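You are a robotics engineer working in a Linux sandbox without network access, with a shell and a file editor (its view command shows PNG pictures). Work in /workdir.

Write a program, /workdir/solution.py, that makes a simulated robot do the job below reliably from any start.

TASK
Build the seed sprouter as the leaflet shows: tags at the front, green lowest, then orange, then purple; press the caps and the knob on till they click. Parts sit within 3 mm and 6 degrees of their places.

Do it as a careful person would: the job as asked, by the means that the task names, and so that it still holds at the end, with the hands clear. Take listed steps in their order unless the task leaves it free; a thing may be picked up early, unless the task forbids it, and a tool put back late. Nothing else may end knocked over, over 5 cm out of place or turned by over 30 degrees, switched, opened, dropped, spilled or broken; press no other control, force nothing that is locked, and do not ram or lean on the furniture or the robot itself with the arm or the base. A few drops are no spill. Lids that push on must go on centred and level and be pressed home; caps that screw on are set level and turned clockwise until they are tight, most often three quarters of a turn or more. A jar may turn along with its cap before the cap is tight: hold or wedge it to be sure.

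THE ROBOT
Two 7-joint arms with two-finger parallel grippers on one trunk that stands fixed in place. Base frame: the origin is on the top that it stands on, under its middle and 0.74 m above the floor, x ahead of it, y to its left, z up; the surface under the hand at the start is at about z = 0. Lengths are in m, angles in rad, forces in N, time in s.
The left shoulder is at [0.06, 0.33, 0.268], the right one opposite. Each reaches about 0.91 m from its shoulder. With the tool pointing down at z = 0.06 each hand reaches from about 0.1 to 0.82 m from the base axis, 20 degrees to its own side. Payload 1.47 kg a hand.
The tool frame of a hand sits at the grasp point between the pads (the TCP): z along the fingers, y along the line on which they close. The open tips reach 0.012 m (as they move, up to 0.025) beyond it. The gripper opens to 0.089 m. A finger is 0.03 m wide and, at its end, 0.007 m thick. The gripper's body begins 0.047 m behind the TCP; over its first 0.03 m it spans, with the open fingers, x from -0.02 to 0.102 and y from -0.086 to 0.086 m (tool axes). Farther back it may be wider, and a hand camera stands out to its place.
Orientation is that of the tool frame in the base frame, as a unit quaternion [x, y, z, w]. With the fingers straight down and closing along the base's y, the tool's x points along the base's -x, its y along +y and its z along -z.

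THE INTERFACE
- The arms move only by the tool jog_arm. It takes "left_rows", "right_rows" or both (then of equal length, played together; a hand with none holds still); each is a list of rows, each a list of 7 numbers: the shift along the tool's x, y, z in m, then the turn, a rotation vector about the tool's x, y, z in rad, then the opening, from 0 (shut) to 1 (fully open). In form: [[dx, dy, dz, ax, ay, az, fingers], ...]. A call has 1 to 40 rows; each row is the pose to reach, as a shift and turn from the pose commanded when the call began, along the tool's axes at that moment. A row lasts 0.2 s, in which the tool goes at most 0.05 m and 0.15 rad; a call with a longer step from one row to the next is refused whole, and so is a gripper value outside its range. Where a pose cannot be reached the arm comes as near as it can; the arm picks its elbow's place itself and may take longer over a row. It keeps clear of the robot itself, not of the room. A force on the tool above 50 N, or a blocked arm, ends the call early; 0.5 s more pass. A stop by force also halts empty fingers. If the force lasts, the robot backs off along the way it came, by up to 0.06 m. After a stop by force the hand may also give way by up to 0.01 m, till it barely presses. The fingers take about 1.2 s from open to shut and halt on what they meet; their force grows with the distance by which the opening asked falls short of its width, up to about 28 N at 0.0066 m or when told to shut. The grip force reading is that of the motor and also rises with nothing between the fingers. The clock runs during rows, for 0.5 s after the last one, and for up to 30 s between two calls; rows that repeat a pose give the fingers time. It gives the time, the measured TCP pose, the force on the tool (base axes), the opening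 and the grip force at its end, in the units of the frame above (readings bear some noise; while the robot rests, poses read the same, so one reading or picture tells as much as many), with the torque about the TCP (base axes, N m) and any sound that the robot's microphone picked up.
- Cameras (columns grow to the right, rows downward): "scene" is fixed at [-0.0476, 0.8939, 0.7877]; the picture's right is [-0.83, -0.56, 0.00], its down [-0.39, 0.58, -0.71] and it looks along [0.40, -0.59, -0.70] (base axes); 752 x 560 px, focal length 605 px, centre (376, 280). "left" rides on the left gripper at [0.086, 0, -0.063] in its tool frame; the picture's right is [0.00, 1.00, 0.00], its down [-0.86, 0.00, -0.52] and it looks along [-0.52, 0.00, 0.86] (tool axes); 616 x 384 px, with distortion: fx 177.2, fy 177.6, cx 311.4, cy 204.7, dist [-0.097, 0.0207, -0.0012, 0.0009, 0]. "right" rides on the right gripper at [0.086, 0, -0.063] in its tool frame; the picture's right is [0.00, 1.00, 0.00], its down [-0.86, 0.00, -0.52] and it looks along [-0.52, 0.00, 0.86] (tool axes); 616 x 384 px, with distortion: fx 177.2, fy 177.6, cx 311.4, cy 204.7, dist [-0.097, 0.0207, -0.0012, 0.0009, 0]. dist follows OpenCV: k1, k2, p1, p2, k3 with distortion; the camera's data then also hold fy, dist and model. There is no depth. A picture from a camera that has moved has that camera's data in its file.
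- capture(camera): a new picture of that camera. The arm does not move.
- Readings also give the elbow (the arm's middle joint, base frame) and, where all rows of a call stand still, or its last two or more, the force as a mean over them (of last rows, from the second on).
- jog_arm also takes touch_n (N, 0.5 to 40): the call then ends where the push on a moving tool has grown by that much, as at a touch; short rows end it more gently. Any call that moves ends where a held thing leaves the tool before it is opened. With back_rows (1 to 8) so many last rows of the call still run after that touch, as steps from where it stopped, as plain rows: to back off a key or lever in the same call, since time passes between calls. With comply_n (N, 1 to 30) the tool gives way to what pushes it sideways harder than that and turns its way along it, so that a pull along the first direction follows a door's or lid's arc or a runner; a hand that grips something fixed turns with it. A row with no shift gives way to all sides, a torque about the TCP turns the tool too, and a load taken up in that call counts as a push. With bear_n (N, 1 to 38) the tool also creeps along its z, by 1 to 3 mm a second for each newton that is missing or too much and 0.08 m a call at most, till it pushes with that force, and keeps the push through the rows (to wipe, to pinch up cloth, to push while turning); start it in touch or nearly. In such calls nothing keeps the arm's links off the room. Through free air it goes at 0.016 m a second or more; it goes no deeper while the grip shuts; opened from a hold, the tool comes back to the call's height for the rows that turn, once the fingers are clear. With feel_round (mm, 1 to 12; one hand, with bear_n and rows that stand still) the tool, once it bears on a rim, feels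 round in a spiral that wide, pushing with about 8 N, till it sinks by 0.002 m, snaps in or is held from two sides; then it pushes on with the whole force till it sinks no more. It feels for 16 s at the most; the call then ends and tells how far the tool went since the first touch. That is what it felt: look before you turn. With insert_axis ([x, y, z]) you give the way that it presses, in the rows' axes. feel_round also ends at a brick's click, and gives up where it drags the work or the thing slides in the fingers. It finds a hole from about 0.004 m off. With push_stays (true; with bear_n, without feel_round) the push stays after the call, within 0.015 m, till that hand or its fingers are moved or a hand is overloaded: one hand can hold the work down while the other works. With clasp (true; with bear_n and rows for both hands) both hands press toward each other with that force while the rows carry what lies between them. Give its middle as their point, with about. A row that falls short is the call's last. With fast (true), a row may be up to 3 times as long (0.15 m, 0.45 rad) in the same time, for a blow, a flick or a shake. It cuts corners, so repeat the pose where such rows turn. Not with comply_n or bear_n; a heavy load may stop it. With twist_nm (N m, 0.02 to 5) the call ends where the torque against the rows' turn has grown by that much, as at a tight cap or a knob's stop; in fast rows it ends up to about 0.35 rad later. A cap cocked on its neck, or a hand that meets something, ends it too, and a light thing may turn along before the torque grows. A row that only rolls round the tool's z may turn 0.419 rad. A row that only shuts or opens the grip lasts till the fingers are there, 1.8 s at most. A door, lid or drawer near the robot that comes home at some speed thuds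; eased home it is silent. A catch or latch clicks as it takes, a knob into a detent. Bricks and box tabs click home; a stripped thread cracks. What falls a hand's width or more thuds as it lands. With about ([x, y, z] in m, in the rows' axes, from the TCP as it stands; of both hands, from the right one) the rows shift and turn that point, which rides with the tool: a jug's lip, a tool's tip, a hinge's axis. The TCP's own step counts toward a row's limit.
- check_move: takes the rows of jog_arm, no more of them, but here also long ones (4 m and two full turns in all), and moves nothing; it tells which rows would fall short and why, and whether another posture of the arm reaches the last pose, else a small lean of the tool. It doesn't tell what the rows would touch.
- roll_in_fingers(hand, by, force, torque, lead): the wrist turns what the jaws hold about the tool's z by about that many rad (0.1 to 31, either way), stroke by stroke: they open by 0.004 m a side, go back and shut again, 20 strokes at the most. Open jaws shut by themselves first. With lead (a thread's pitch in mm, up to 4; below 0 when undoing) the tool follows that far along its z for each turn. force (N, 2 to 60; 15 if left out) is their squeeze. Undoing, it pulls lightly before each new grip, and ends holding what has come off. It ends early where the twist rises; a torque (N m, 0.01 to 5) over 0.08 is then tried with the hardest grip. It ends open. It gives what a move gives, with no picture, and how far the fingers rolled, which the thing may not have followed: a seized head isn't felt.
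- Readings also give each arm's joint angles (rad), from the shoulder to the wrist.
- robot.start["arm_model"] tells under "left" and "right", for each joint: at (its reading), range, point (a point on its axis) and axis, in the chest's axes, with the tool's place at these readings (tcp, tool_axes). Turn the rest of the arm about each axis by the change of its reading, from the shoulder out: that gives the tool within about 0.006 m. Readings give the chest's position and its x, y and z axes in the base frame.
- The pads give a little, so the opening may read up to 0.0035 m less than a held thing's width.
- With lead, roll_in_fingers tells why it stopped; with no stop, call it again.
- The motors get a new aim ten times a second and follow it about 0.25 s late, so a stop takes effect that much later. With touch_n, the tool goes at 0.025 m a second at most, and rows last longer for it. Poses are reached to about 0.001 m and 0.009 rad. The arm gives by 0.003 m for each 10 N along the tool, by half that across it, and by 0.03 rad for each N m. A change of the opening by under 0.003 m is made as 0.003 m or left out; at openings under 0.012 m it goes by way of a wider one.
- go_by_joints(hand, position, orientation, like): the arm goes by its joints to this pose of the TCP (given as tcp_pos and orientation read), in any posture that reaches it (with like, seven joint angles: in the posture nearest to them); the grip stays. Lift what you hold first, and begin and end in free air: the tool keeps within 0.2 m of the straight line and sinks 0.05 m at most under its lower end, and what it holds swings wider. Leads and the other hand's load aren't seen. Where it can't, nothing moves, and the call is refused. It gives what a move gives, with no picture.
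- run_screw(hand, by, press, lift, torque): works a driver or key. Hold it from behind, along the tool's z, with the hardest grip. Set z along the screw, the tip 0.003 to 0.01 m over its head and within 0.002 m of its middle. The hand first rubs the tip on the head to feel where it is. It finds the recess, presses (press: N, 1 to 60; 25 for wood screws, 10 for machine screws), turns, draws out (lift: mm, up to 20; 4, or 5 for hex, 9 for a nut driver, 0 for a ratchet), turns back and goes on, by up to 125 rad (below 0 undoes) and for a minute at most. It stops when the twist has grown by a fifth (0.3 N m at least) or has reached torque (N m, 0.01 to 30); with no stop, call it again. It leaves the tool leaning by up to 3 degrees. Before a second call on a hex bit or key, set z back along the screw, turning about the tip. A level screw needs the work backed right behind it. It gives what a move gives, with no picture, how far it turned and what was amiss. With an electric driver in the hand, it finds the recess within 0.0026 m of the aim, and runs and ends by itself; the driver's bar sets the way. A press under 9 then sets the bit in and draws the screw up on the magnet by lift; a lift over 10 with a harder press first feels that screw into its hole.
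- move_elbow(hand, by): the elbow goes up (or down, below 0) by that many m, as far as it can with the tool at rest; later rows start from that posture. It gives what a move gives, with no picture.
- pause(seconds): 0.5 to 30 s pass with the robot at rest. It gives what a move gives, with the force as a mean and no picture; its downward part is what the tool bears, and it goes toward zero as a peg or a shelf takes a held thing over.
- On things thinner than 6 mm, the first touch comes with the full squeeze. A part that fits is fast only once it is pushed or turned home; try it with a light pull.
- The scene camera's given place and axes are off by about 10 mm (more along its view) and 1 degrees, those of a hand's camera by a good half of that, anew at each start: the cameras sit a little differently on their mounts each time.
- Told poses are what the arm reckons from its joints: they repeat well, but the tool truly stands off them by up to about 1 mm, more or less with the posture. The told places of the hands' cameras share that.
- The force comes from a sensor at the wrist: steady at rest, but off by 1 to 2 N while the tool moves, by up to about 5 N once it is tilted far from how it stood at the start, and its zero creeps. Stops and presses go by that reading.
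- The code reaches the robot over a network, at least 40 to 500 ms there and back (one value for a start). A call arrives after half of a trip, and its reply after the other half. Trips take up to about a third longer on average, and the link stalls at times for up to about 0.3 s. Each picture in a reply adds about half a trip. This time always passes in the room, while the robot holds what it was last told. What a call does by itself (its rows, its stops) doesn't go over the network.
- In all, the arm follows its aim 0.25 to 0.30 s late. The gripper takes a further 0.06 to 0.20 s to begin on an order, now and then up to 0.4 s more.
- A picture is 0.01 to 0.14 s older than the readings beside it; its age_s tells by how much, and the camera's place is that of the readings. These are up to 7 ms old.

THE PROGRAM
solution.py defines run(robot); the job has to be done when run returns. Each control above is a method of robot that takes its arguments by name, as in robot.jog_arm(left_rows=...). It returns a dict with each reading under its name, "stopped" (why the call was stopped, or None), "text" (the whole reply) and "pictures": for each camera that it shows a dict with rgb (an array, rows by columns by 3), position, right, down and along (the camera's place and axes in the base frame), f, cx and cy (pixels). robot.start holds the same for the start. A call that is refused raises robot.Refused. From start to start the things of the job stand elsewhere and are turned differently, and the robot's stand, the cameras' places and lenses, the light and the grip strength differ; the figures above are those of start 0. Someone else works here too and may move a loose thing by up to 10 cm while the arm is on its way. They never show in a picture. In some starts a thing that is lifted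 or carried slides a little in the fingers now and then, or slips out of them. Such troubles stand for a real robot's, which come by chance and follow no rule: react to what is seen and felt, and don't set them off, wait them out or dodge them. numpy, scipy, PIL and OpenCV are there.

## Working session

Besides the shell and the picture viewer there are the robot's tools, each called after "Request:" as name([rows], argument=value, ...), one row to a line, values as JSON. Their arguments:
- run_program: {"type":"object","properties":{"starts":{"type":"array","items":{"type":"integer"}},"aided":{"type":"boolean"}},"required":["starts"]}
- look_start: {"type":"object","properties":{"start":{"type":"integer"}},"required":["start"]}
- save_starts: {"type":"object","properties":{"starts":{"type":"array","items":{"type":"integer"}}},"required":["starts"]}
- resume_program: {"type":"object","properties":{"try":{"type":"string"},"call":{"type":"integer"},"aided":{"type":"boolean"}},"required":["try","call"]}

Start 0 reads:
clock: 0.0
left_tcp_pos: [0.427, 0.5123, 0.3353]
left_orientation: [0.001, 1.0, 0.001, 0.0]
left_wrist_force: [0.0, 0.0, 0.0]
left_ft_torque: [0.0, 0.0, 0.0]
left_gripper_width: 0.0888
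left_grip_force: 0.1
left_joint angles: [-1.236, -0.309, 0.658, 1.976, 0.188, 1.415, 2.51]
left_elbow: [0.0739, 0.273, 0.56]
right_tcp_pos: [0.4626, 0.0199, 0.2777]
right_orientation: [0.0, 1.0, 0.0, 0.0]
right_wrist_force: [0.0, 0.0, 0.0]
right_ft_torque: [0.0, 0.0, 0.0]
right_gripper_width: 0.0888
right_grip_force: 0.1
right_joint angles: [0.552, 0.192, 0.183, 1.665, -0.037, 1.288, -2.4]
right_elbow: [0.1461, -0.2661, 0.5461]
chest position: [0.0, 0.0, 0.2678]
chest axes: [[1.0, -0.0002, 0.0], [0.0002, 1.0, 0.0], [0.0, 0.0, 1.0]]
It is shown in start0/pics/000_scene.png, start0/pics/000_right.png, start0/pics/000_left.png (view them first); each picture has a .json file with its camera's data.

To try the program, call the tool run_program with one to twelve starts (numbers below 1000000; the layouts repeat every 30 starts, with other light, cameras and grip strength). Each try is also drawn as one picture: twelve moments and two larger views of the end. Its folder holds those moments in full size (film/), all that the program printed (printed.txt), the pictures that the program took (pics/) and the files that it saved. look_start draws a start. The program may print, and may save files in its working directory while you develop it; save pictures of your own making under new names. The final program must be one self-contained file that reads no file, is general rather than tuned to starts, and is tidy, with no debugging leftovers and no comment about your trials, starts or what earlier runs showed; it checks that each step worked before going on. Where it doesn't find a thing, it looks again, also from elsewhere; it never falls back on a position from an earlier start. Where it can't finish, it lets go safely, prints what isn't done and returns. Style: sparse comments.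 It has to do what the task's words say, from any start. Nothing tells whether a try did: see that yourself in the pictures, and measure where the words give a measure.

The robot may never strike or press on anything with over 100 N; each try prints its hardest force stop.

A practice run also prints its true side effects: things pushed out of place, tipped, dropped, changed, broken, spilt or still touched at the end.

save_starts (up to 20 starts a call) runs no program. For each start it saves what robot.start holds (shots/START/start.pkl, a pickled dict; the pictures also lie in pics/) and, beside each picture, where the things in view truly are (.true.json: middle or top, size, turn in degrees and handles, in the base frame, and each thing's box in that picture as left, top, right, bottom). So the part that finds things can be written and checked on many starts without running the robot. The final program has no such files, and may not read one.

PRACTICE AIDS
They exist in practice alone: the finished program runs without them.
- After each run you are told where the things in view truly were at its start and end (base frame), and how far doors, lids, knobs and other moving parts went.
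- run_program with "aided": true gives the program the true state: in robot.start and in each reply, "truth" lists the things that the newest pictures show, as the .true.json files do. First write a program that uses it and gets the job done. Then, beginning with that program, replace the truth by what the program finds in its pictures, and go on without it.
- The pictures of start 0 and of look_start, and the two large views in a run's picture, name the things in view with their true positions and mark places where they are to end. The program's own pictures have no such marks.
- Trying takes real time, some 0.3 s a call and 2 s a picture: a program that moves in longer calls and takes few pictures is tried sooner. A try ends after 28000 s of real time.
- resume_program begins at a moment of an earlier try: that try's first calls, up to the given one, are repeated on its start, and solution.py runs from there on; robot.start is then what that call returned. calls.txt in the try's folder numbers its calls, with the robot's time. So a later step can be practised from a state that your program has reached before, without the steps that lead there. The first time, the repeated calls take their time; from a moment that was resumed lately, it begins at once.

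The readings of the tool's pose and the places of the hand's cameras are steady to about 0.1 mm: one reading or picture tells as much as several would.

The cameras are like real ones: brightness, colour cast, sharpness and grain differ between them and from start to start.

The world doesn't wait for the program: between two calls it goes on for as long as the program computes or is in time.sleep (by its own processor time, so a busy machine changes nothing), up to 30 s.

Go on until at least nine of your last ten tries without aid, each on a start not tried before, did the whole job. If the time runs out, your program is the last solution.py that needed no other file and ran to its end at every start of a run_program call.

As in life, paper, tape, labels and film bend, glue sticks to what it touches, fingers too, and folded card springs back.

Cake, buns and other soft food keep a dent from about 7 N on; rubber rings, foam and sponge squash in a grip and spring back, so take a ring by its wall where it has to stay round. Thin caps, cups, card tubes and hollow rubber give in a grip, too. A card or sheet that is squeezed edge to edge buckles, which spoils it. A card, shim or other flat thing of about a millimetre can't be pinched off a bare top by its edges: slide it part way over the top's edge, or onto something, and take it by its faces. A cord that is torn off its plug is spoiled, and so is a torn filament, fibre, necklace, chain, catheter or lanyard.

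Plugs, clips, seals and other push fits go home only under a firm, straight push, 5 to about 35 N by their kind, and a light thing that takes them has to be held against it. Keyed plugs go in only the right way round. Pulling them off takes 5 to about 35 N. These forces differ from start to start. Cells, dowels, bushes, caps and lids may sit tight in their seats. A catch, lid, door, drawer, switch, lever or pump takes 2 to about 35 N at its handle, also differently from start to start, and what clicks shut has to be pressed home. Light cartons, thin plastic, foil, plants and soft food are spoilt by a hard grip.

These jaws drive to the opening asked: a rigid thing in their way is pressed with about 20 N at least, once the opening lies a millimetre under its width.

```bash
cd /workdir; ls -laR . | head -50; cat start0/pics/*.json; nproc; free -g
```

```text
.:
total 16
drwxr-xr-x  4 agent agent 4096 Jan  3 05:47 .
drwxr-xr-x 22 root  root  4096 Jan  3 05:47 ..
drwxr-xr-x  2 agent agent 4096 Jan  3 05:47 pics
drwxr-xr-x  3 agent agent 4096 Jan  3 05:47 start0

./pics:
total 8
drwxr-xr-x 2 agent agent 4096 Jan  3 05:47 .
drwxr-xr-x 4 agent agent 4096 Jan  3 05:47 ..

./start0:
total 12
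drwxr-xr-x 3 agent agent 4096 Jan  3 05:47 .
drwxr-xr-x 4 agent agent 4096 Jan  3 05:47 ..
drwxr-xr-x 2 agent agent 4096 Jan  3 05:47 pics

./start0/pics:
total 1348
drwxr-xr-x 2 agent agent   4096 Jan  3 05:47 .
drwxr-xr-x 3 agent agent   4096 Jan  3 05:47 ..
-rw-r--r-- 1 agent agent    272 Jan  1  1970 000_left.json
-rw-r--r-- 1 agent agent 369804 Jan  1  1970 000_left.png
-rw-r--r-- 1 agent agent    271 Jan  1  1970 000_right.json
-rw-r--r-- 1 agent agent 403179 Jan  1  1970 000_right.png
-rw-r--r-- 1 agent agent    195 Jan  1  1970 000_scene.json
-rw-r--r-- 1 agent agent 578910 Jan  1  1970 000_scene.png
{"position": [0.3408, 0.5121, 0.3984], "right": [0.0027, 1.0, 0.0018], "down": [0.8553, -0.0031, 0.5181], "along": [0.5181, 0.0001, -0.8553], "f": 177.2, "cx": 311.4, "cy": 204.7, "fy": 177.6, "dist": [-0.097, 0.0207, -0.0012, 0.0009, 0], "model": "radial", "age_s": 0.05}{"position": [0.3758, 0.02, 0.3416], "right": [0.0017, 1.0, 0.0001], "down": [0.8552, -0.0015, 0.5183], "along": [0.5183, -0.0008, -0.8552], "f": 177.2, "cx": 311.4, "cy": 204.7, "fy": 177.6, "dist": [-0.097, 0.0207, -0.0012, 0.0009, 0], "model": "radial", "age_s": 0.04}{"position": [-0.0476, 0.8939, 0.7877], "right": [-0.8318, -0.5551, 0.0], "down": [-0.39, 0.5844, -0.7116], "along": [0.395, -0.5919, -0.7026], "f": 605.2, "cx": 376.0, "cy": 280.0, "age_s": 0.1}2
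               total        used        free      shared  buff/cache   available
Mem:               3           0           3           0           0           3
Swap:              0           0           0
```

View /workdir/start0/pics/000_scene.png

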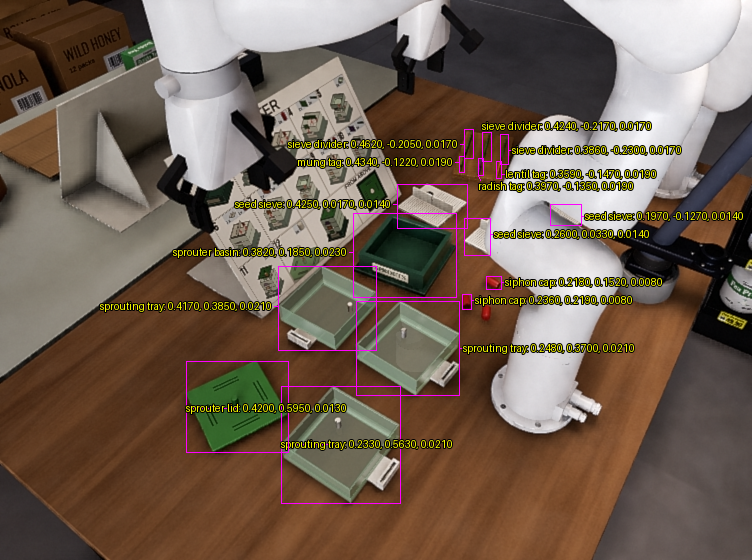

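View /workdir/start0/pics/000_right.png

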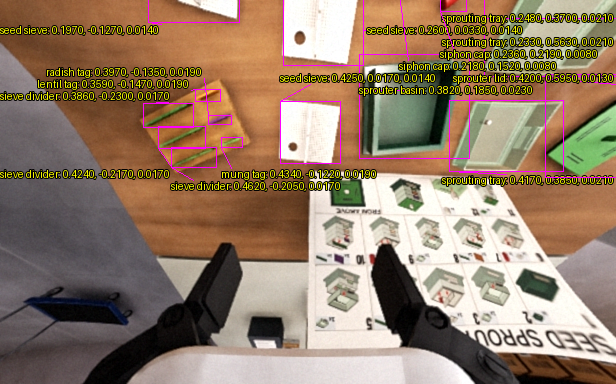

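View /workdir/start0/pics/000_left.png

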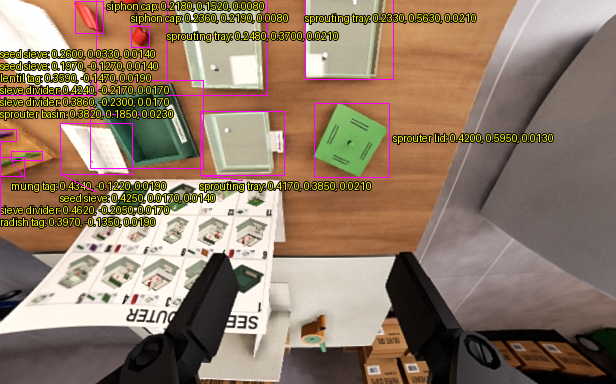

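Request:
save_starts(starts=[0,1,2,3,4,5,6,7,8,9,10,11,12,13,14,15,16,17,18,19])

```text
shots/0: start.pkl, pics/000_scene.true.json, pics/000_right.true.json, pics/000_left.true.json
shots/1: start.pkl, pics/000_scene.true.json, pics/000_right.true.json, pics/000_left.true.json
shots/2: start.pkl, pics/000_scene.true.json, pics/000_right.true.json, pics/000_left.true.json
shots/3: start.pkl, pics/000_scene.true.json, pics/000_right.true.json, pics/000_left.true.json
shots/4: start.pkl, pics/000_scene.true.json, pics/000_right.true.json, pics/000_left.true.json
shots/5: start.pkl, pics/000_scene.true.json, pics/000_right.true.json, pics/000_left.true.json
shots/6: start.pkl, pics/000_scene.true.json, pics/000_right.true.json, pics/000_left.true.json
shots/7: start.pkl, pics/000_scene.true.json, pics/000_right.true.json, pics/000_left.true.json
shots/8: start.pkl, pics/000_scene.true.json, pics/000_right.true.json, pics/000_left.true.json
shots/9: start.pkl, pics/000_scene.true.json, pics/000_right.true.json, pics/000_left.true.json
shots/10: start.pkl, pics/000_scene.true.json, pics/000_right.true.json, pics/000_left.true.json
shots/11: start.pkl, pics/000_scene.true.json, pics/000_right.true.json, pics/000_left.true.json
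shots/12: start.pkl, pics/000_scene.true.json, pics/000_right.true.json, pics/000_left.true.json
shots/13: start.pkl, pics/000_scene.true.json, pics/000_right.true.json, pics/000_left.true.json
shots/14: start.pkl, pics/000_scene.true.json, pics/000_right.true.json, pics/000_left.true.json
shots/15: start.pkl, pics/000_scene.true.json, pics/000_right.true.json, pics/000_left.true.json
shots/16: start.pkl, pics/000_scene.true.json, pics/000_right.true.json, pics/000_left.true.json
shots/17: start.pkl, pics/000_scene.true.json, pics/000_right.true.json, pics/000_left.true.json
shots/18: start.pkl, pics/000_scene.true.json, pics/000_right.true.json, pics/000_left.true.json
shots/19: start.pkl, pics/000_scene.true.json, pics/000_right.true.json, pics/000_left.true.json
```

Request:
look_start(start=1)

```text
clock: 0.0
left_tcp_pos: [0.3383, 0.1973, 0.3533]
left_orientation: [-0.001, 1.0, -0.001, 0.0]
left_wrist_force: [0.0, 0.0, 0.0]
left_ft_torque: [0.0, 0.0, 0.0]
left_gripper_width: 0.0888
left_grip_force: 0.0
left_joint angles: [0.904, -0.613, -0.319, 2.197, -0.18, 1.532, -2.492]
left_elbow: [-0.006, 0.441, 0.536]
right_tcp_pos: [0.3581, -0.1587, 0.335]
right_orientation: [0.0, 1.0, 0.0, 0.0]
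right_wrist_force: [0.0, 0.0, 0.0]
right_ft_torque: [0.0, 0.0, 0.0]
right_gripper_width: 0.0888
right_grip_force: 0.1
right_joint angles: [1.037, -0.504, -0.393, 2.168, -0.187, 1.449, -2.429]
right_elbow: [0.0271, -0.4261, 0.548]
chest position: [0.0, -0.0001, 0.2678]
chest axes: [[1.0, -0.0002, 0.0], [0.0002, 1.0, 0.0], [0.0, 0.0, 1.0]]
pictures: runs/002_start1/pics/000_scene.png, runs/002_start1/pics/000_right.png, runs/002_start1/pics/000_left.png
```

Request:
save_starts(starts=[20,21,22,23,24,25,26,27,28,29])

```text
shots/20: start.pkl, pics/000_scene.true.json, pics/000_right.true.json, pics/000_left.true.json
shots/21: start.pkl, pics/000_scene.true.json, pics/000_right.true.json, pics/000_left.true.json
shots/22: start.pkl, pics/000_scene.true.json, pics/000_right.true.json, pics/000_left.true.json
shots/23: start.pkl, pics/000_scene.true.json, pics/000_right.true.json, pics/000_left.true.json
shots/24: start.pkl, pics/000_scene.true.json, pics/000_right.true.json, pics/000_left.true.json
shots/25: start.pkl, pics/000_scene.true.json, pics/000_right.true.json, pics/000_left.true.json
shots/26: start.pkl, pics/000_scene.true.json, pics/000_right.true.json, pics/000_left.true.json
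shots/27: start.pkl, pics/000_scene.true.json, pics/000_right.true.json, pics/000_left.true.json
shots/28: start.pkl, pics/000_scene.true.json, pics/000_right.true.json, pics/000_left.true.json
shots/29: start.pkl, pics/000_scene.true.json, pics/000_right.true.json, pics/000_left.true.json
```

```bash
cd /workdir; ls shots/0 shots/0/pics; cat shots/0/pics/000_scene.true.json; echo; python3 -c "
import pickle
d=pickle.load(open('shots/0/start.pkl','rb'))
for k,v in d.items():
    if k!='pictures': print(k, v)
for k,v in d['pictures'].items(): print(k,{a:(b if a!='rgb' else b.shape) for a,b in v.items()})
"; python3 -V; pip list 2>/dev/null
```

```text
shots/0:
pics
start.pkl

shots/0/pics:
000_left.json
000_left.png
000_left.true.json
000_right.json
000_right.png
000_right.true.json
000_scene.json
000_scene.png
000_scene.true.json
{"time_s": 0.0, "things": [{"name": "sprouter basin", "centre": [0.382, 0.185, 0.023], "size": [0.144, 0.144, 0.046], "yaw": -173.0, "tilt": 0, "foot_top_z": [0.0, 0.046], "box": [353, 213, 456, 297]}, {"name": "sprouting tray", "centre": [0.248, 0.37, 0.021], "size": [0.116, 0.141, 0.042], "yaw": -93.0, "tilt": 0, "foot_top_z": [0.0, 0.042], "box": [356, 301, 459, 395]}, {"name": "seed sieve", "centre": [0.26, 0.033, 0.014], "size": [0.102, 0.102, 0.028], "yaw": -96.0, "tilt": 0, "foot_top_z": [0.0, 0.028], "box": [464, 218, 490, 255]}, {"name": "sieve divider", "centre": [0.386, -0.23, 0.017], "size": [0.098, 0.003, 0.022], "yaw": -72.0, "tilt": 0, "foot_top_z": [0.006, 0.028], "box": [500, 134, 508, 164]}, {"name": "mung tag", "centre": [0.434, -0.122, 0.019], "size": [0.034, 0.003, 0.026], "yaw": -72.0, "tilt": 0, "foot_top_z": [0.006, 0.032], "box": [459, 156, 464, 172]}, {"name": "sprouting tray", "centre": [0.417, 0.385, 0.021], "size":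 [0.116, 0.141, 0.042], "yaw": -180.0, "tilt": 0, "foot_top_z": [0.0, 0.042], "box": [278, 266, 376, 350]}, {"name": "seed sieve", "centre": [0.425, 0.017, 0.014], "size": [0.102, 0.102, 0.028], "yaw": -96.0, "tilt": 0, "foot_top_z": [0.0, 0.028], "box": [397, 184, 467, 228]}, {"name": "sieve divider", "centre": [0.424, -0.217, 0.017], "size": [0.098, 0.003, 0.022], "yaw": -72.0, "tilt": 0, "foot_top_z": [0.006, 0.028], "box": [482, 132, 491, 161]}, {"name": "lentil tag", "centre": [0.359, -0.147, 0.019], "size": [0.034, 0.003, 0.026], "yaw": -72.0, "tilt": 0, "foot_top_z": [0.006, 0.032], "box": [496, 161, 501, 178]}, {"name": "seed sieve", "centre": [0.197, -0.127, 0.014], "size": [0.102, 0.102, 0.028], "yaw": -104.0, "tilt": 0, "foot_top_z": [0.0, 0.028], "box": [550, 204, 581, 225]}, {"name": "sieve divider", "centre": [0.462, -0.205, 0.017], "size": [0.098, 0.003, 0.022], "yaw": -72.0, "tilt": 0, "foot_top_z": [0.006, 0.028], "box": [464, 129, 473, 158]}, {"name": "radish tag", "centre": [0.397, -0.135, 0.019], "size": [0.034, 0.003, 0.026], "yaw": -72.0, "tilt": 0, "foot_top_z": [0.006, 0.032], "box": [478, 158, 483, 175]}, {"name": "sprouting tray", "centre": [0.233, 0.563, 0.021], "size": [0.116, 0.141, 0.042], "yaw": -90.0, "tilt": 0, "foot_top_z": [0.0, 0.042], "box": [281, 386, 400, 503]}, {"name": "sprouter lid", "centre": [0.42, 0.595, 0.013], "size": [0.116, 0.116, 0.025], "yaw": 66.0, "tilt": 0, "foot_top_z": [0.0, 0.025], "box": [186, 361, 288, 452]}, {"name": "siphon cap", "centre": [0.236, 0.219, 0.008], "size": [0.015, 0.015, 0.024], "yaw": -57.0, "tilt": 90, "foot_top_z": [0.0, 0.015], "box": [462, 294, 471, 309]}, {"name": "siphon cap", "centre": [0.218, 0.152, 0.008], "size": [0.015, 0.015, 0.024], "yaw": 169.0, "tilt": 90, "foot_top_z": [0.0, 0.015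], "box": [486, 276, 501, 289]}]}
stopped None
text clock: 0.0
left_tcp_pos: [0.427, 0.5123, 0.3353]
left_orientation: [0.001, 1.0, 0.001, 0.0]
left_wrist_force: [0.0, 0.0, 0.0]
left_ft_torque: [0.0, 0.0, 0.0]
left_gripper_width: 0.0888
left_grip_force: 0.1
left_joint angles: [-1.236, -0.309, 0.658, 1.976, 0.188, 1.415, 2.51]
left_elbow: [0.0739, 0.273, 0.56]
right_tcp_pos: [0.4626, 0.0199, 0.2777]
right_orientation: [0.0, 1.0, 0.0, 0.0]
right_wrist_force: [0.0, 0.0, 0.0]
right_ft_torque: [0.0, 0.0, 0.0]
right_gripper_width: 0.0888
right_grip_force: 0.1
right_joint angles: [0.552, 0.192, 0.183, 1.665, -0.037, 1.288, -2.4]
right_elbow: [0.1461, -0.2661, 0.5461]
chest position: [0.0, 0.0, 0.2678]
chest axes: [[1.0, -0.0002, 0.0], [0.0002, 1.0, 0.0], [0.0, 0.0, 1.0]]
clock 0.0
left_tcp_pos [0.427, 0.5123, 0.3353]
left_orientation [0.001, 1.0, 0.001, 0.0]
left_wrist_force [0.0, 0.0, 0.0]
left_ft_torque [0.0, 0.0, 0.0]
left_gripper_width 0.0888
left_grip_force 0.1
left_joint angles [-1.236, -0.309, 0.658, 1.976, 0.188, 1.415, 2.51]
left_elbow [0.0739, 0.273, 0.56]
right_tcp_pos [0.4626, 0.0199, 0.2777]
right_orientation [0.0, 1.0, 0.0, 0.0]
right_wrist_force [0.0, 0.0, 0.0]
right_ft_torque [0.0, 0.0, 0.0]
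right_gripper_width 0.0888
right_grip_force 0.1
right_joint angles [0.552, 0.192, 0.183, 1.665, -0.037, 1.288, -2.4]
right_elbow [0.1461, -0.2661, 0.5461]
chest position [0.0, 0.0, 0.2678]
chest axes [[1.0, -0.0002, 0.0], [0.0002, 1.0, 0.0], [0.0, 0.0, 1.0]]
arm_model {'left': {'at': [-1.23534, -0.30857, 0.65816, 1.97571, 0.1878, 1.41494, 2.51048], 'range': [[-3.05433, 3.05433], [-2.02458, 2.05949], [-3.05433, 3.05433], [-0.05236, 3.15905], [-3.05433, 3.05433], [-1.65806, 3.10669], [-3.05433, 3.05433]], 'point': [[0.06, 0.33, 0.0], [0.06, 0.33, 0.0], [0.0307, 0.246, 0.2792], [0.0741, 0.2727, 0.2918], [0.3656, 0.4673, 0.3141], [0.3656, 0.4673, 0.3141], [0.427, 0.5122, 0.2171]], 'axis': [[0.0, 0.0, -1.0], [-0.9443, 0.3291, 0.0], [0.1, 0.2868, -0.9527], [-0.5552, 0.8107, 0.1858], [-0.7983, -0.5821, 0.1545], [-0.589, 0.8081, 0.0013], [0.0002, -0.0015, 1.0]], 'slides': [False, False, False, False, False, False, False], 'tcp': [0.4269, 0.5124, 0.0673], 'tool_axes': [[-1.0, 0.0012, 0.0002], [0.0012, 1.0, 0.0015], [-0.0002, 0.0015, -1.0]]}, 'right': {'at': [0.55065, 0.19251, 0.18378, 1.66435, -0.03648, 1.28823, -2.4], 'range': [[-3.05433, 3.05433], [-2.02458, 2.05949], [-3.05433, 3.05433], [-0.05236, 3.15905], [-3.05433, 3.05433], [-1.65806, 3.10669], [-3.05433, 3.05433]], 'point': [[0.06, -0.33, 0.0], [0.06, -0.33, 0.0], [0.1078, -0.3007, 0.2876], [0.1459, -0.266, 0.2777], [0.4064, -0.0314, 0.2566], [0.4064, -0.0314, 0.2566], [0.4624, 0.0199, 0.1596]], 'axis': [[0.0, 0.0, 1.0], [-0.5233, 0.8522, 0.0], [0.1631, 0.1001, 0.9815], [-0.6673, 0.7439, 0.035], [0.7083, 0.6485, -0.279], [-0.6753, 0.7376, 0.0], [-0.0001, -0.0002, -1.0]], 'slides': [False, False, False, False, False, False, False], 'tcp': [0.4624, 0.0199, 0.0098], 'tool_axes': [[-1.0, 0.0003, 0.0001], [0.0003, 1.0, -0.0002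], [-0.0001, -0.0002, -1.0]]}}
scene {'position': array([-0.0476,  0.8939,  0.7877]), 'right': array([-0.8318, -0.5551,  0.    ]), 'down': array([-0.39  ,  0.5844, -0.7116]), 'along': array([ 0.395 , -0.5919, -0.7026]), 'f': 605.2, 'cx': 376.0, 'cy': 280.0, 'age_s': 0.1, 'rgb': (560, 752, 3)}
right {'position': array([0.3758, 0.02  , 0.3416]), 'right': array([1.7e-03, 1.0e+00, 1.0e-04]), 'down': array([ 0.8552, -0.0015,  0.5183]), 'along': array([ 5.183e-01, -8.000e-04, -8.552e-01]), 'f': 177.2, 'cx': 311.4, 'cy': 204.7, 'fy': 177.6, 'dist': array([-0.097 ,  0.0207, -0.0012,  0.0009,  0.    ]), 'model': 'radial', 'age_s': 0.04, 'rgb': (384, 616, 3)}
left {'position': array([0.3408, 0.5121, 0.3984]), 'right': array([0.0027, 1.    , 0.0018]), 'down': array([ 0.8553, -0.0031,  0.5181]), 'along': array([ 5.181e-01,  1.000e-04, -8.553e-01]), 'f': 177.2, 'cx': 311.4, 'cy': 204.7, 'fy': 177.6, 'dist': array([-0.097 ,  0.0207, -0.0012,  0.0009,  0.    ]), 'model': 'radial', 'age_s': 0.05, 'rgb': (384, 616, 3)}
Python 3.13.15
```

View /workdir/runs/002_start1/pics/000_scene.png

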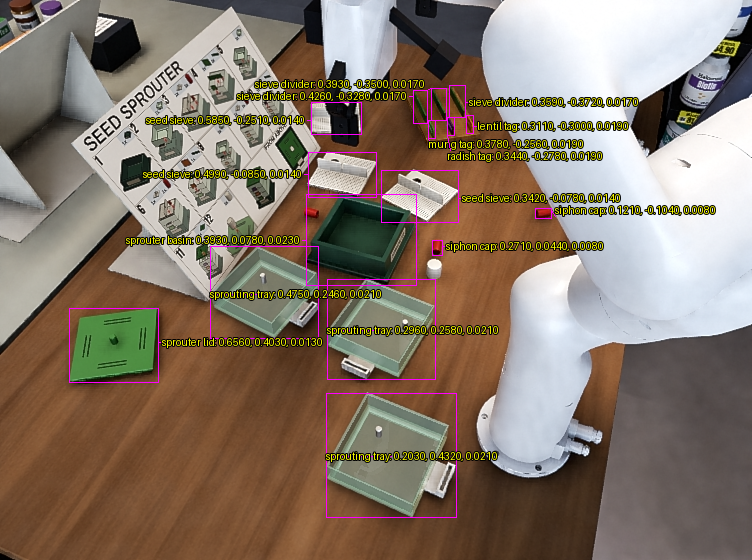

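```bash
cd /workdir; mkdir -p v; python3 -c "
from PIL import Image
for k in range(5):
    W=Image.new('RGB',(752*3,560*2))
    for i in range(6):
        W.paste(Image.open(f'shots/{k*6+i}/pics/000_scene.png'),(752*(i%3),560*(i//3)))
    W.save(f'v/scenes{k}.png')
"; python3 -c "
import numpy, scipy, cv2, PIL; print(numpy.__version__, scipy.__version__, cv2.__version__, PIL.__version__)
import pkgutil; print([m.name for m in pkgutil.iter_modules() if 'site-packages' in str(m.module_finder)])"; which gcc g++ cc
python3 -c "
import json
for s in range(30):
    T={}
    for c in ['scene','left','right']:
        for t in json.load(open(f'shots/{s}/pics/000_{c}.true.json'))['things']:
            T[(t['name'],tuple(t['centre']))]=t
    if s<4:
      print(s)
      for k in sorted(T): t=T[k]; print('  ',t['name'],t['centre'],t['size'],t['yaw'],t['tilt'],t['foot_top_z'], {a:b for a,b in t.items() if a not in ('name','centre','size','yaw','tilt','foot_top_z','box')})
"
```

```text
2.3.5 1.16.1 4.12.0 12.3.0
['OpenGL', 'PIL', 'absl', 'etils', 'fsspec', 'glfw', 'importlib_resources', 'mujoco', 'numpy', 'scipy', 'typing_extensions', 'zipp']
0
   lentil tag [0.359, -0.147, 0.019] [0.034, 0.003, 0.026] -72.0 0 [0.006, 0.032] {}
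   mung tag [0.434, -0.122, 0.019] [0.034, 0.003, 0.026] -72.0 0 [0.006, 0.032] {}
   radish tag [0.397, -0.135, 0.019] [0.034, 0.003, 0.026] -72.0 0 [0.006, 0.032] {}
   seed sieve [0.197, -0.127, 0.014] [0.102, 0.102, 0.028] -104.0 0 [0.0, 0.028] {}
   seed sieve [0.26, 0.033, 0.014] [0.102, 0.102, 0.028] -96.0 0 [0.0, 0.028] {}
   seed sieve [0.425, 0.017, 0.014] [0.102, 0.102, 0.028] -96.0 0 [0.0, 0.028] {}
   sieve divider [0.386, -0.23, 0.017] [0.098, 0.003, 0.022] -72.0 0 [0.006, 0.028] {}
   sieve divider [0.424, -0.217, 0.017] [0.098, 0.003, 0.022] -72.0 0 [0.006, 0.028] {}
   sieve divider [0.462, -0.205, 0.017] [0.098, 0.003, 0.022] -72.0 0 [0.006, 0.028] {}
   siphon cap [0.218, 0.152, 0.008] [0.015, 0.015, 0.024] 169.0 90 [0.0, 0.015] {}
   siphon cap [0.236, 0.219, 0.008] [0.015, 0.015, 0.024] -57.0 90 [0.0, 0.015] {}
   sprouter basin [0.382, 0.185, 0.023] [0.144, 0.144, 0.046] -173.0 0 [0.0, 0.046] {}
   sprouter lid [0.42, 0.595, 0.013] [0.116, 0.116, 0.025] 66.0 0 [0.0, 0.025] {}
   sprouting tray [0.233, 0.563, 0.021] [0.116, 0.141, 0.042] -90.0 0 [0.0, 0.042] {}
   sprouting tray [0.248, 0.37, 0.021] [0.116, 0.141, 0.042] -93.0 0 [0.0, 0.042] {}
   sprouting tray [0.417, 0.385, 0.021] [0.116, 0.141, 0.042] -180.0 0 [0.0, 0.042] {}
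1
   lentil tag [0.311, -0.3, 0.019] [0.034, 0.003, 0.026] -56.0 0 [0.006, 0.032] {}
   mung tag [0.378, -0.256, 0.019] [0.034, 0.003, 0.026] -56.0 0 [0.006, 0.032] {}
   radish tag [0.344, -0.278, 0.019] [0.034, 0.003, 0.026] -56.0 0 [0.006, 0.032] {}
   seed sieve [0.342, -0.078, 0.014] [0.102, 0.102, 0.028] -107.0 0 [0.0, 0.028] {}
   seed sieve [0.499, -0.085, 0.014] [0.102, 0.102, 0.028] -87.0 0 [0.0, 0.028] {}
   seed sieve [0.585, -0.251, 0.014] [0.102, 0.102, 0.028] 115.0 0 [0.0, 0.028] {}
   sieve divider [0.359, -0.372, 0.017] [0.098, 0.003, 0.022] -56.0 0 [0.006, 0.028] {}
   sieve divider [0.393, -0.35, 0.017] [0.098, 0.003, 0.022] -56.0 0 [0.006, 0.028] {}
   sieve divider [0.426, -0.328, 0.017] [0.098, 0.003, 0.022] -56.0 0 [0.006, 0.028] {}
   siphon cap [0.121, -0.104, 0.008] [0.015, 0.015, 0.024] -148.0 90 [0.0, 0.015] {}
   siphon cap [0.271, 0.044, 0.008] [0.015, 0.015, 0.024] 102.0 90 [0.0, 0.015] {}
   sprouter basin [0.393, 0.078, 0.023] [0.144, 0.144, 0.046] -90.0 0 [0.0, 0.046] {}
   sprouter lid [0.656, 0.403, 0.013] [0.116, 0.116, 0.025] 121.0 0 [0.0, 0.025] {}
   sprouting tray [0.203, 0.432, 0.021] [0.116, 0.141, 0.042] -94.0 0 [0.0, 0.042] {}
   sprouting tray [0.296, 0.258, 0.021] [0.116, 0.141, 0.042] 173.0 0 [0.0, 0.042] {}
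   sprouting tray [0.475, 0.246, 0.021] [0.116, 0.141, 0.042] -100.0 0 [0.0, 0.042] {}
2
   lentil tag [0.562, -0.129, 0.019] [0.034, 0.003, 0.026] -91.0 0 [0.006, 0.032] {}
   mung tag [0.642, -0.131, 0.019] [0.034, 0.003, 0.026] -91.0 0 [0.006, 0.032] {}
   radish tag [0.602, -0.13, 0.019] [0.034, 0.003, 0.026] -91.0 0 [0.006, 0.032] {}
   seed sieve [0.188, 0.062, 0.014] [0.102, 0.102, 0.028] 20.0 0 [0.0, 0.028] {}
   seed sieve [0.258, -0.148, 0.014] [0.102, 0.102, 0.028] -80.0 0 [0.0, 0.028] {}
   seed sieve [0.449, -0.079, 0.014] [0.102, 0.102, 0.028] 114.0 0 [0.0, 0.028] {}
   sieve divider [0.56, -0.216, 0.017] [0.098, 0.003, 0.022] -91.0 0 [0.006, 0.028] {}
   sieve divider [0.6, -0.217, 0.017] [0.098, 0.003, 0.022] -91.0 0 [0.006, 0.028] {}
   sieve divider [0.64, -0.218, 0.017] [0.098, 0.003, 0.022] -91.0 0 [0.006, 0.028] {}
   siphon cap [0.213, -0.044, 0.008] [0.015, 0.015, 0.024] 18.0 90 [0.0, 0.015] {}
   siphon cap [0.498, 0.026, 0.008] [0.015, 0.015, 0.024] 8.0 90 [0.0, 0.015] {}
   sprouter basin [0.405, 0.162, 0.023] [0.144, 0.144, 0.046] 7.0 0 [0.0, 0.046] {}
   sprouter lid [0.566, 0.49, 0.013] [0.116, 0.116, 0.025] -115.0 0 [0.0, 0.025] {}
   sprouting tray [0.308, 0.505, 0.021] [0.116, 0.141, 0.042] 144.0 0 [0.0, 0.042] {}
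   sprouting tray [0.312, 0.325, 0.021] [0.116, 0.141, 0.042] -90.0 0 [0.0, 0.042] {}
   sprouting tray [0.487, 0.325, 0.021] [0.116, 0.141, 0.042] -90.0 0 [0.0, 0.042] {}
3
   lentil tag [0.54, -0.24, 0.019] [0.034, 0.003, 0.026] -87.0 0 [0.006, 0.032] {}
   mung tag [0.62, -0.236, 0.019] [0.034, 0.003, 0.026] -87.0 0 [0.006, 0.032] {}
   radish tag [0.58, -0.238, 0.019] [0.034, 0.003, 0.026] -87.0 0 [0.006, 0.032] {}
   seed sieve [0.329, -0.123, 0.014] [0.102, 0.102, 0.028] 68.0 0 [0.0, 0.028] {}
   seed sieve [0.423, -0.31, 0.014] [0.102, 0.102, 0.028] -63.0 0 [0.0, 0.028] {}
   seed sieve [0.493, -0.136, 0.014] [0.102, 0.102, 0.028] -91.0 0 [0.0, 0.028] {}
   sieve divider [0.544, -0.326, 0.017] [0.098, 0.003, 0.022] -87.0 0 [0.006, 0.028] {}
   sieve divider [0.584, -0.325, 0.017] [0.098, 0.003, 0.022] -87.0 0 [0.006, 0.028] {}
   sieve divider [0.624, -0.323, 0.017] [0.098, 0.003, 0.022] -87.0 0 [0.006, 0.028] {}
   siphon cap [0.193, 0.032, 0.008] [0.015, 0.015, 0.024] -178.0 90 [0.0, 0.015] {}
   siphon cap [0.513, 0.014, 0.008] [0.015, 0.015, 0.024] -26.0 90 [0.0, 0.015] {}
   sprouter basin [0.369, 0.06, 0.023] [0.144, 0.144, 0.046] -84.0 0 [0.0, 0.046] {}
   sprouter lid [0.56, 0.429, 0.013] [0.116, 0.116, 0.025] 82.0 0 [0.0, 0.025] {}
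   sprouting tray [0.268, 0.389, 0.021] [0.116, 0.141, 0.042] 26.0 0 [0.0, 0.042] {}
   sprouting tray [0.324, 0.221, 0.021] [0.116, 0.141, 0.042] -88.0 0 [0.0, 0.042] {}
   sprouting tray [0.495, 0.217, 0.021] [0.116, 0.141, 0.042] -91.0 0 [0.0, 0.042] {}which: no gcc in (/usr/local/sbin:/usr/local/bin:/usr/sbin:/usr/bin:/sbin:/bin)
which: no g++ in (/usr/local/sbin:/usr/local/bin:/usr/sbin:/usr/bin:/sbin:/bin)
which: no cc in (/usr/local/sbin:/usr/local/bin:/usr/sbin:/usr/bin:/sbin:/bin)
```

View /workdir/v/scenes0.png

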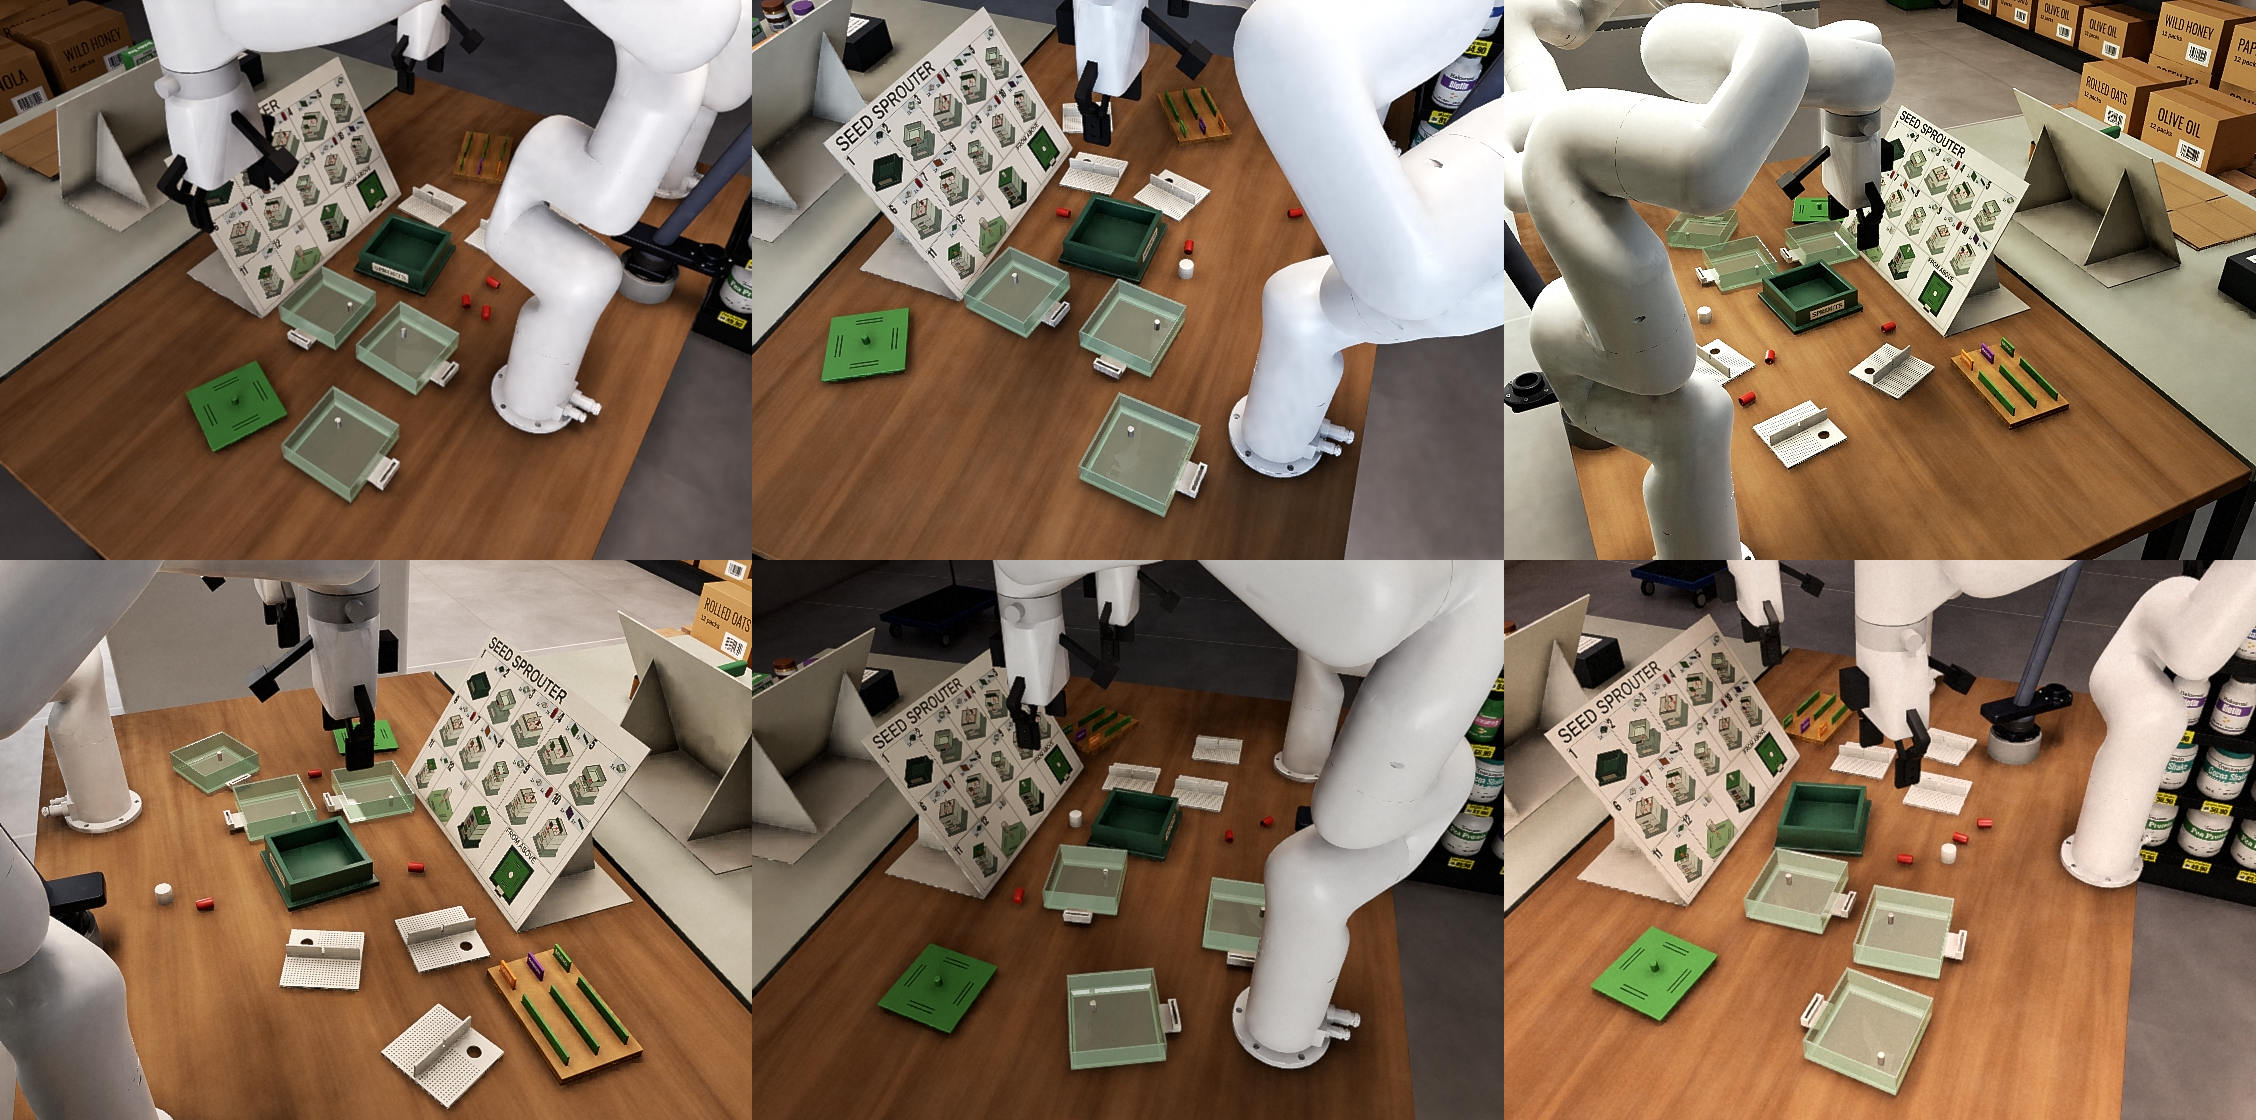

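```bash
cd /workdir; cat > lay.py <<'E'
import json, numpy as np, cv2, pickle
W=np.full((5*330,6*420,3),255,np.uint8)
col={'sprouter basin':(0,80,0),'sprouting tray':(120,200,120),'seed sieve':(120,120,120),'sieve divider':(0,160,0),'siphon cap':(0,0,255),'sprouter lid':(0,220,0)}
for s in range(30):
    T={}
    for c in ['scene','left','right']:
        for t in json.load(open(f'shots/{s}/pics/000_{c}.true.json'))['things']:
            T[(t['name'],tuple(t['centre']))]=t
    im=W[(s//6)*330:(s//6+1)*330,(s%6)*420:(s%6+1)*420]
    P=lambda x,y:(int(230-y*300),int(300-x*300))
    cv2.rectangle(im,(0,0),(419,329),(0,0,0))
    cv2.putText(im,str(s)+' n=%d'%len(T),(5,20),0,0.6,(0,0,0),1)
    for y in(.33,-.33): cv2.circle(im,P(.06,y),19,(0,0,0))
    for k,t in T.items():
        a=np.radians(t['yaw']);R=np.array([[np.cos(a),-np.sin(a)],[np.sin(a),np.cos(a)]])
        sx,sy=t['size'][:2]
        pts=[P(*(R@np.array([i*sx/2,j*sy/2])+t['centre'][:2])) for i,j in((1,1),(1,-1),(-1,-1),(-1,1))]
        cv2.polylines(im,[np.array(pts)],True,col.get(t['name'],(255,0,255)),1)
        if t['name'] in('sprouter basin','sprouting tray'):
            cv2.line(im,P(*t['centre'][:2]),P(*(R@np.array([0,-sy/2])+t['centre'][:2])),(255,0,0),2)
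    b=[t for t in T.values() if t['name']=='sprouter basin'][0]
    d=pickle.load(open(f'shots/{s}/start.pkl','rb'))
    print(s,b['centre'],b['yaw'],b['size'],d['pictures']['scene']['position'],d['chest position'],d['arm_model']['left']['point'][0],set(k[0] for k in T)-set(col)-{'mung tag','radish tag','lentil tag'}, d['pictures']['left']['f'],d['pictures']['left']['rgb'].shape)
cv2.imwrite('v/lay.png',W)
E
python3 lay.py
```

```text
0 [0.382, 0.185, 0.023] -173.0 [0.144, 0.144, 0.046] [-0.0476  0.8939  0.7877] [0.0, 0.0, 0.2678] [0.06, 0.33, 0.0] set() 177.2 (384, 616, 3)
1 [0.393, 0.078, 0.023] -90.0 [0.144, 0.144, 0.046] [0.0954 0.7997 0.7699] [0.0, -0.0001, 0.2678] [0.06, 0.33, 0.0] set() 177.2 (384, 616, 3)
2 [0.405, 0.162, 0.023] 7.0 [0.144, 0.144, 0.046] [-0.0277 -0.9485  0.812 ] [-0.0001, 0.0002, 0.2679] [0.06, 0.33, 0.0] set() 177.2 (384, 616, 3)
3 [0.369, 0.06, 0.023] -84.0 [0.144, 0.144, 0.046] [ 0.1719 -0.7707  0.7004] [0.0001, 0.0002, 0.2681] [0.06, 0.33, 0.0] set() 177.2 (384, 616, 3)
4 [0.348, -0.018, 0.023] -91.0 [0.144, 0.144, 0.046] [0.1165 0.837  0.6955] [-0.0001, 0.0001, 0.2679] [0.06, 0.33, 0.0] set() 177.2 (384, 616, 3)
5 [0.424, 0.063, 0.023] -31.0 [0.144, 0.144, 0.046] [0.73   0.8945 0.7168] [-0.0, -0.0002, 0.2681] [0.06, 0.33, 0.0] set() 177.2 (384, 616, 3)
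6 [0.417, 0.129, 0.023] -91.0 [0.144, 0.144, 0.046] [0.0295 0.9294 0.7101] [0.0, -0.0, 0.268] [0.06, 0.33, 0.0] set() 177.2 (384, 616, 3)
7 [0.41, 0.157, 0.023] -88.0 [0.144, 0.144, 0.046] [0.0485 0.9205 0.7736] [0.0001, 0.0001, 0.2678] [0.06, 0.33, 0.0] set() 177.2 (384, 616, 3)
8 [0.447, 0.165, 0.023] -80.0 [0.144, 0.144, 0.046] [-0.0404  0.0878  1.085 ] [-0.0001, -0.0001, 0.268] [0.06, 0.33, 0.0] set() 177.2 (384, 616, 3)
9 [0.38, 0.185, 0.023] 91.0 [0.144, 0.144, 0.046] [ 0.0866 -0.0607  1.106 ] [0.0002, -0.0001, 0.2681] [0.06, 0.33, 0.0] set() 177.2 (384, 616, 3)
10 [0.42, 0.265, 0.023] 0.0 [0.144, 0.144, 0.046] [-0.0193  1.5414  0.5175] [0.0, -0.0001, 0.268] [0.06, 0.33, 0.0] set() 177.2 (384, 616, 3)
11 [0.368, 0.221, 0.023] 178.0 [0.144, 0.144, 0.046] [-0.0968  0.8654  0.7475] [0.0001, 0.0, 0.2681] [0.06, 0.33, 0.0] set() 177.2 (384, 616, 3)
12 [0.379, -0.033, 0.023] -79.0 [0.144, 0.144, 0.046] [ 0.1286 -0.8324  0.5643] [0.0001, -0.0001, 0.2679] [0.06, 0.33, 0.0] set() 177.2 (384, 616, 3)
13 [0.453, 0.151, 0.023] -82.0 [0.144, 0.144, 0.046] [0.0347 0.8682 0.7712] [-0.0001, -0.0003, 0.268] [0.06, 0.33, 0.0] set() 177.2 (384, 616, 3)
14 [0.421, 0.158, 0.023] 0.0 [0.144, 0.144, 0.046] [-0.2766  1.0115  1.0174] [0.0003, 0.0002, 0.268] [0.06, 0.33, 0.0] set() 177.2 (384, 616, 3)
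15 [0.405, -0.256, 0.023] 173.0 [0.144, 0.144, 0.046] [-0.0846  0.3162  0.9039] [-0.0, -0.0, 0.268] [0.06, 0.33, 0.0] set() 177.2 (384, 616, 3)
16 [0.399, 0.141, 0.023] -85.0 [0.144, 0.144, 0.046] [-0.1404  0.9086  1.0865] [-0.0, 0.0, 0.2681] [0.06, 0.33, 0.0] set() 177.2 (384, 616, 3)
17 [0.431, -0.254, 0.023] 24.0 [0.144, 0.144, 0.046] [-0.152  -0.8552  0.8031] [0.0001, 0.0, 0.2679] [0.06, 0.33, 0.0] set() 177.2 (384, 616, 3)
18 [0.322, -0.048, 0.023] -7.0 [0.144, 0.144, 0.046] [ 0.11   -0.8376  0.6387] [-0.0001, -0.0001, 0.268] [0.06, 0.33, 0.0] set() 177.2 (384, 616, 3)
19 [0.388, 0.095, 0.023] -49.0 [0.144, 0.144, 0.046] [0.8815 1.1507 0.9609] [0.0, 0.0001, 0.2678] [0.06, 0.33, 0.0] set() 177.2 (384, 616, 3)
20 [0.41, -0.05, 0.023] -90.0 [0.144, 0.144, 0.046] [0.1146 0.1299 1.1244] [0.0002, -0.0, 0.268] [0.06, 0.33, 0.0] set() 177.2 (384, 616, 3)
21 [0.367, 0.142, 0.023] -91.0 [0.144, 0.144, 0.046] [0.0091 0.1223 1.1074] [0.0002, 0.0, 0.2681] [0.06, 0.33, 0.0] set() 177.2 (384, 616, 3)
22 [0.389, 0.224, 0.023] -91.0 [0.144, 0.144, 0.046] [-0.1526  0.9209  0.8026] [0.0001, -0.0001, 0.268] [0.06, 0.33, 0.0] set() 177.2 (384, 616, 3)
23 [0.382, 0.112, 0.023] -128.0 [0.144, 0.144, 0.046] [-0.3292  0.1958  1.0025] [-0.0001, 0.0001, 0.268] [0.06, 0.33, 0.0] set() 177.2 (384, 616, 3)
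24 [0.413, 0.174, 0.023] 91.0 [0.144, 0.144, 0.046] [ 0.1858 -0.5917  0.7226] [0.0001, 0.0, 0.268] [0.06, 0.33, 0.0] set() 177.2 (384, 616, 3)
25 [0.471, 0.157, 0.023] 2.0 [0.144, 0.144, 0.046] [-0.1415 -0.227   0.9614] [0.0003, 0.0001, 0.2679] [0.06, 0.33, 0.0] set() 177.2 (384, 616, 3)
26 [0.41, 0.05, 0.023] -90.0 [0.144, 0.144, 0.046] [ 0.0173 -0.01    1.1189] [-0.0001, -0.0002, 0.2683] [0.06, 0.33, 0.0] set() 177.2 (384, 616, 3)
27 [0.391, 0.037, 0.023] -85.0 [0.144, 0.144, 0.046] [0.0642 0.1601 1.1441] [-0.0001, -0.0, 0.2679] [0.06, 0.33, 0.0] set() 177.2 (384, 616, 3)
28 [0.417, 0.254, 0.023] -93.0 [0.144, 0.144, 0.046] [-0.4365  1.0366  0.9862] [0.0001, -0.0, 0.268] [0.06, 0.33, 0.0] set() 177.2 (384, 616, 3)
29 [0.5, -0.06, 0.023] 180.0 [0.144, 0.144, 0.046] [1.1958 0.4301 0.8094] [-0.0, -0.0001, 0.268] [0.06, 0.33, 0.0] set() 177.2 (384, 616, 3)
```

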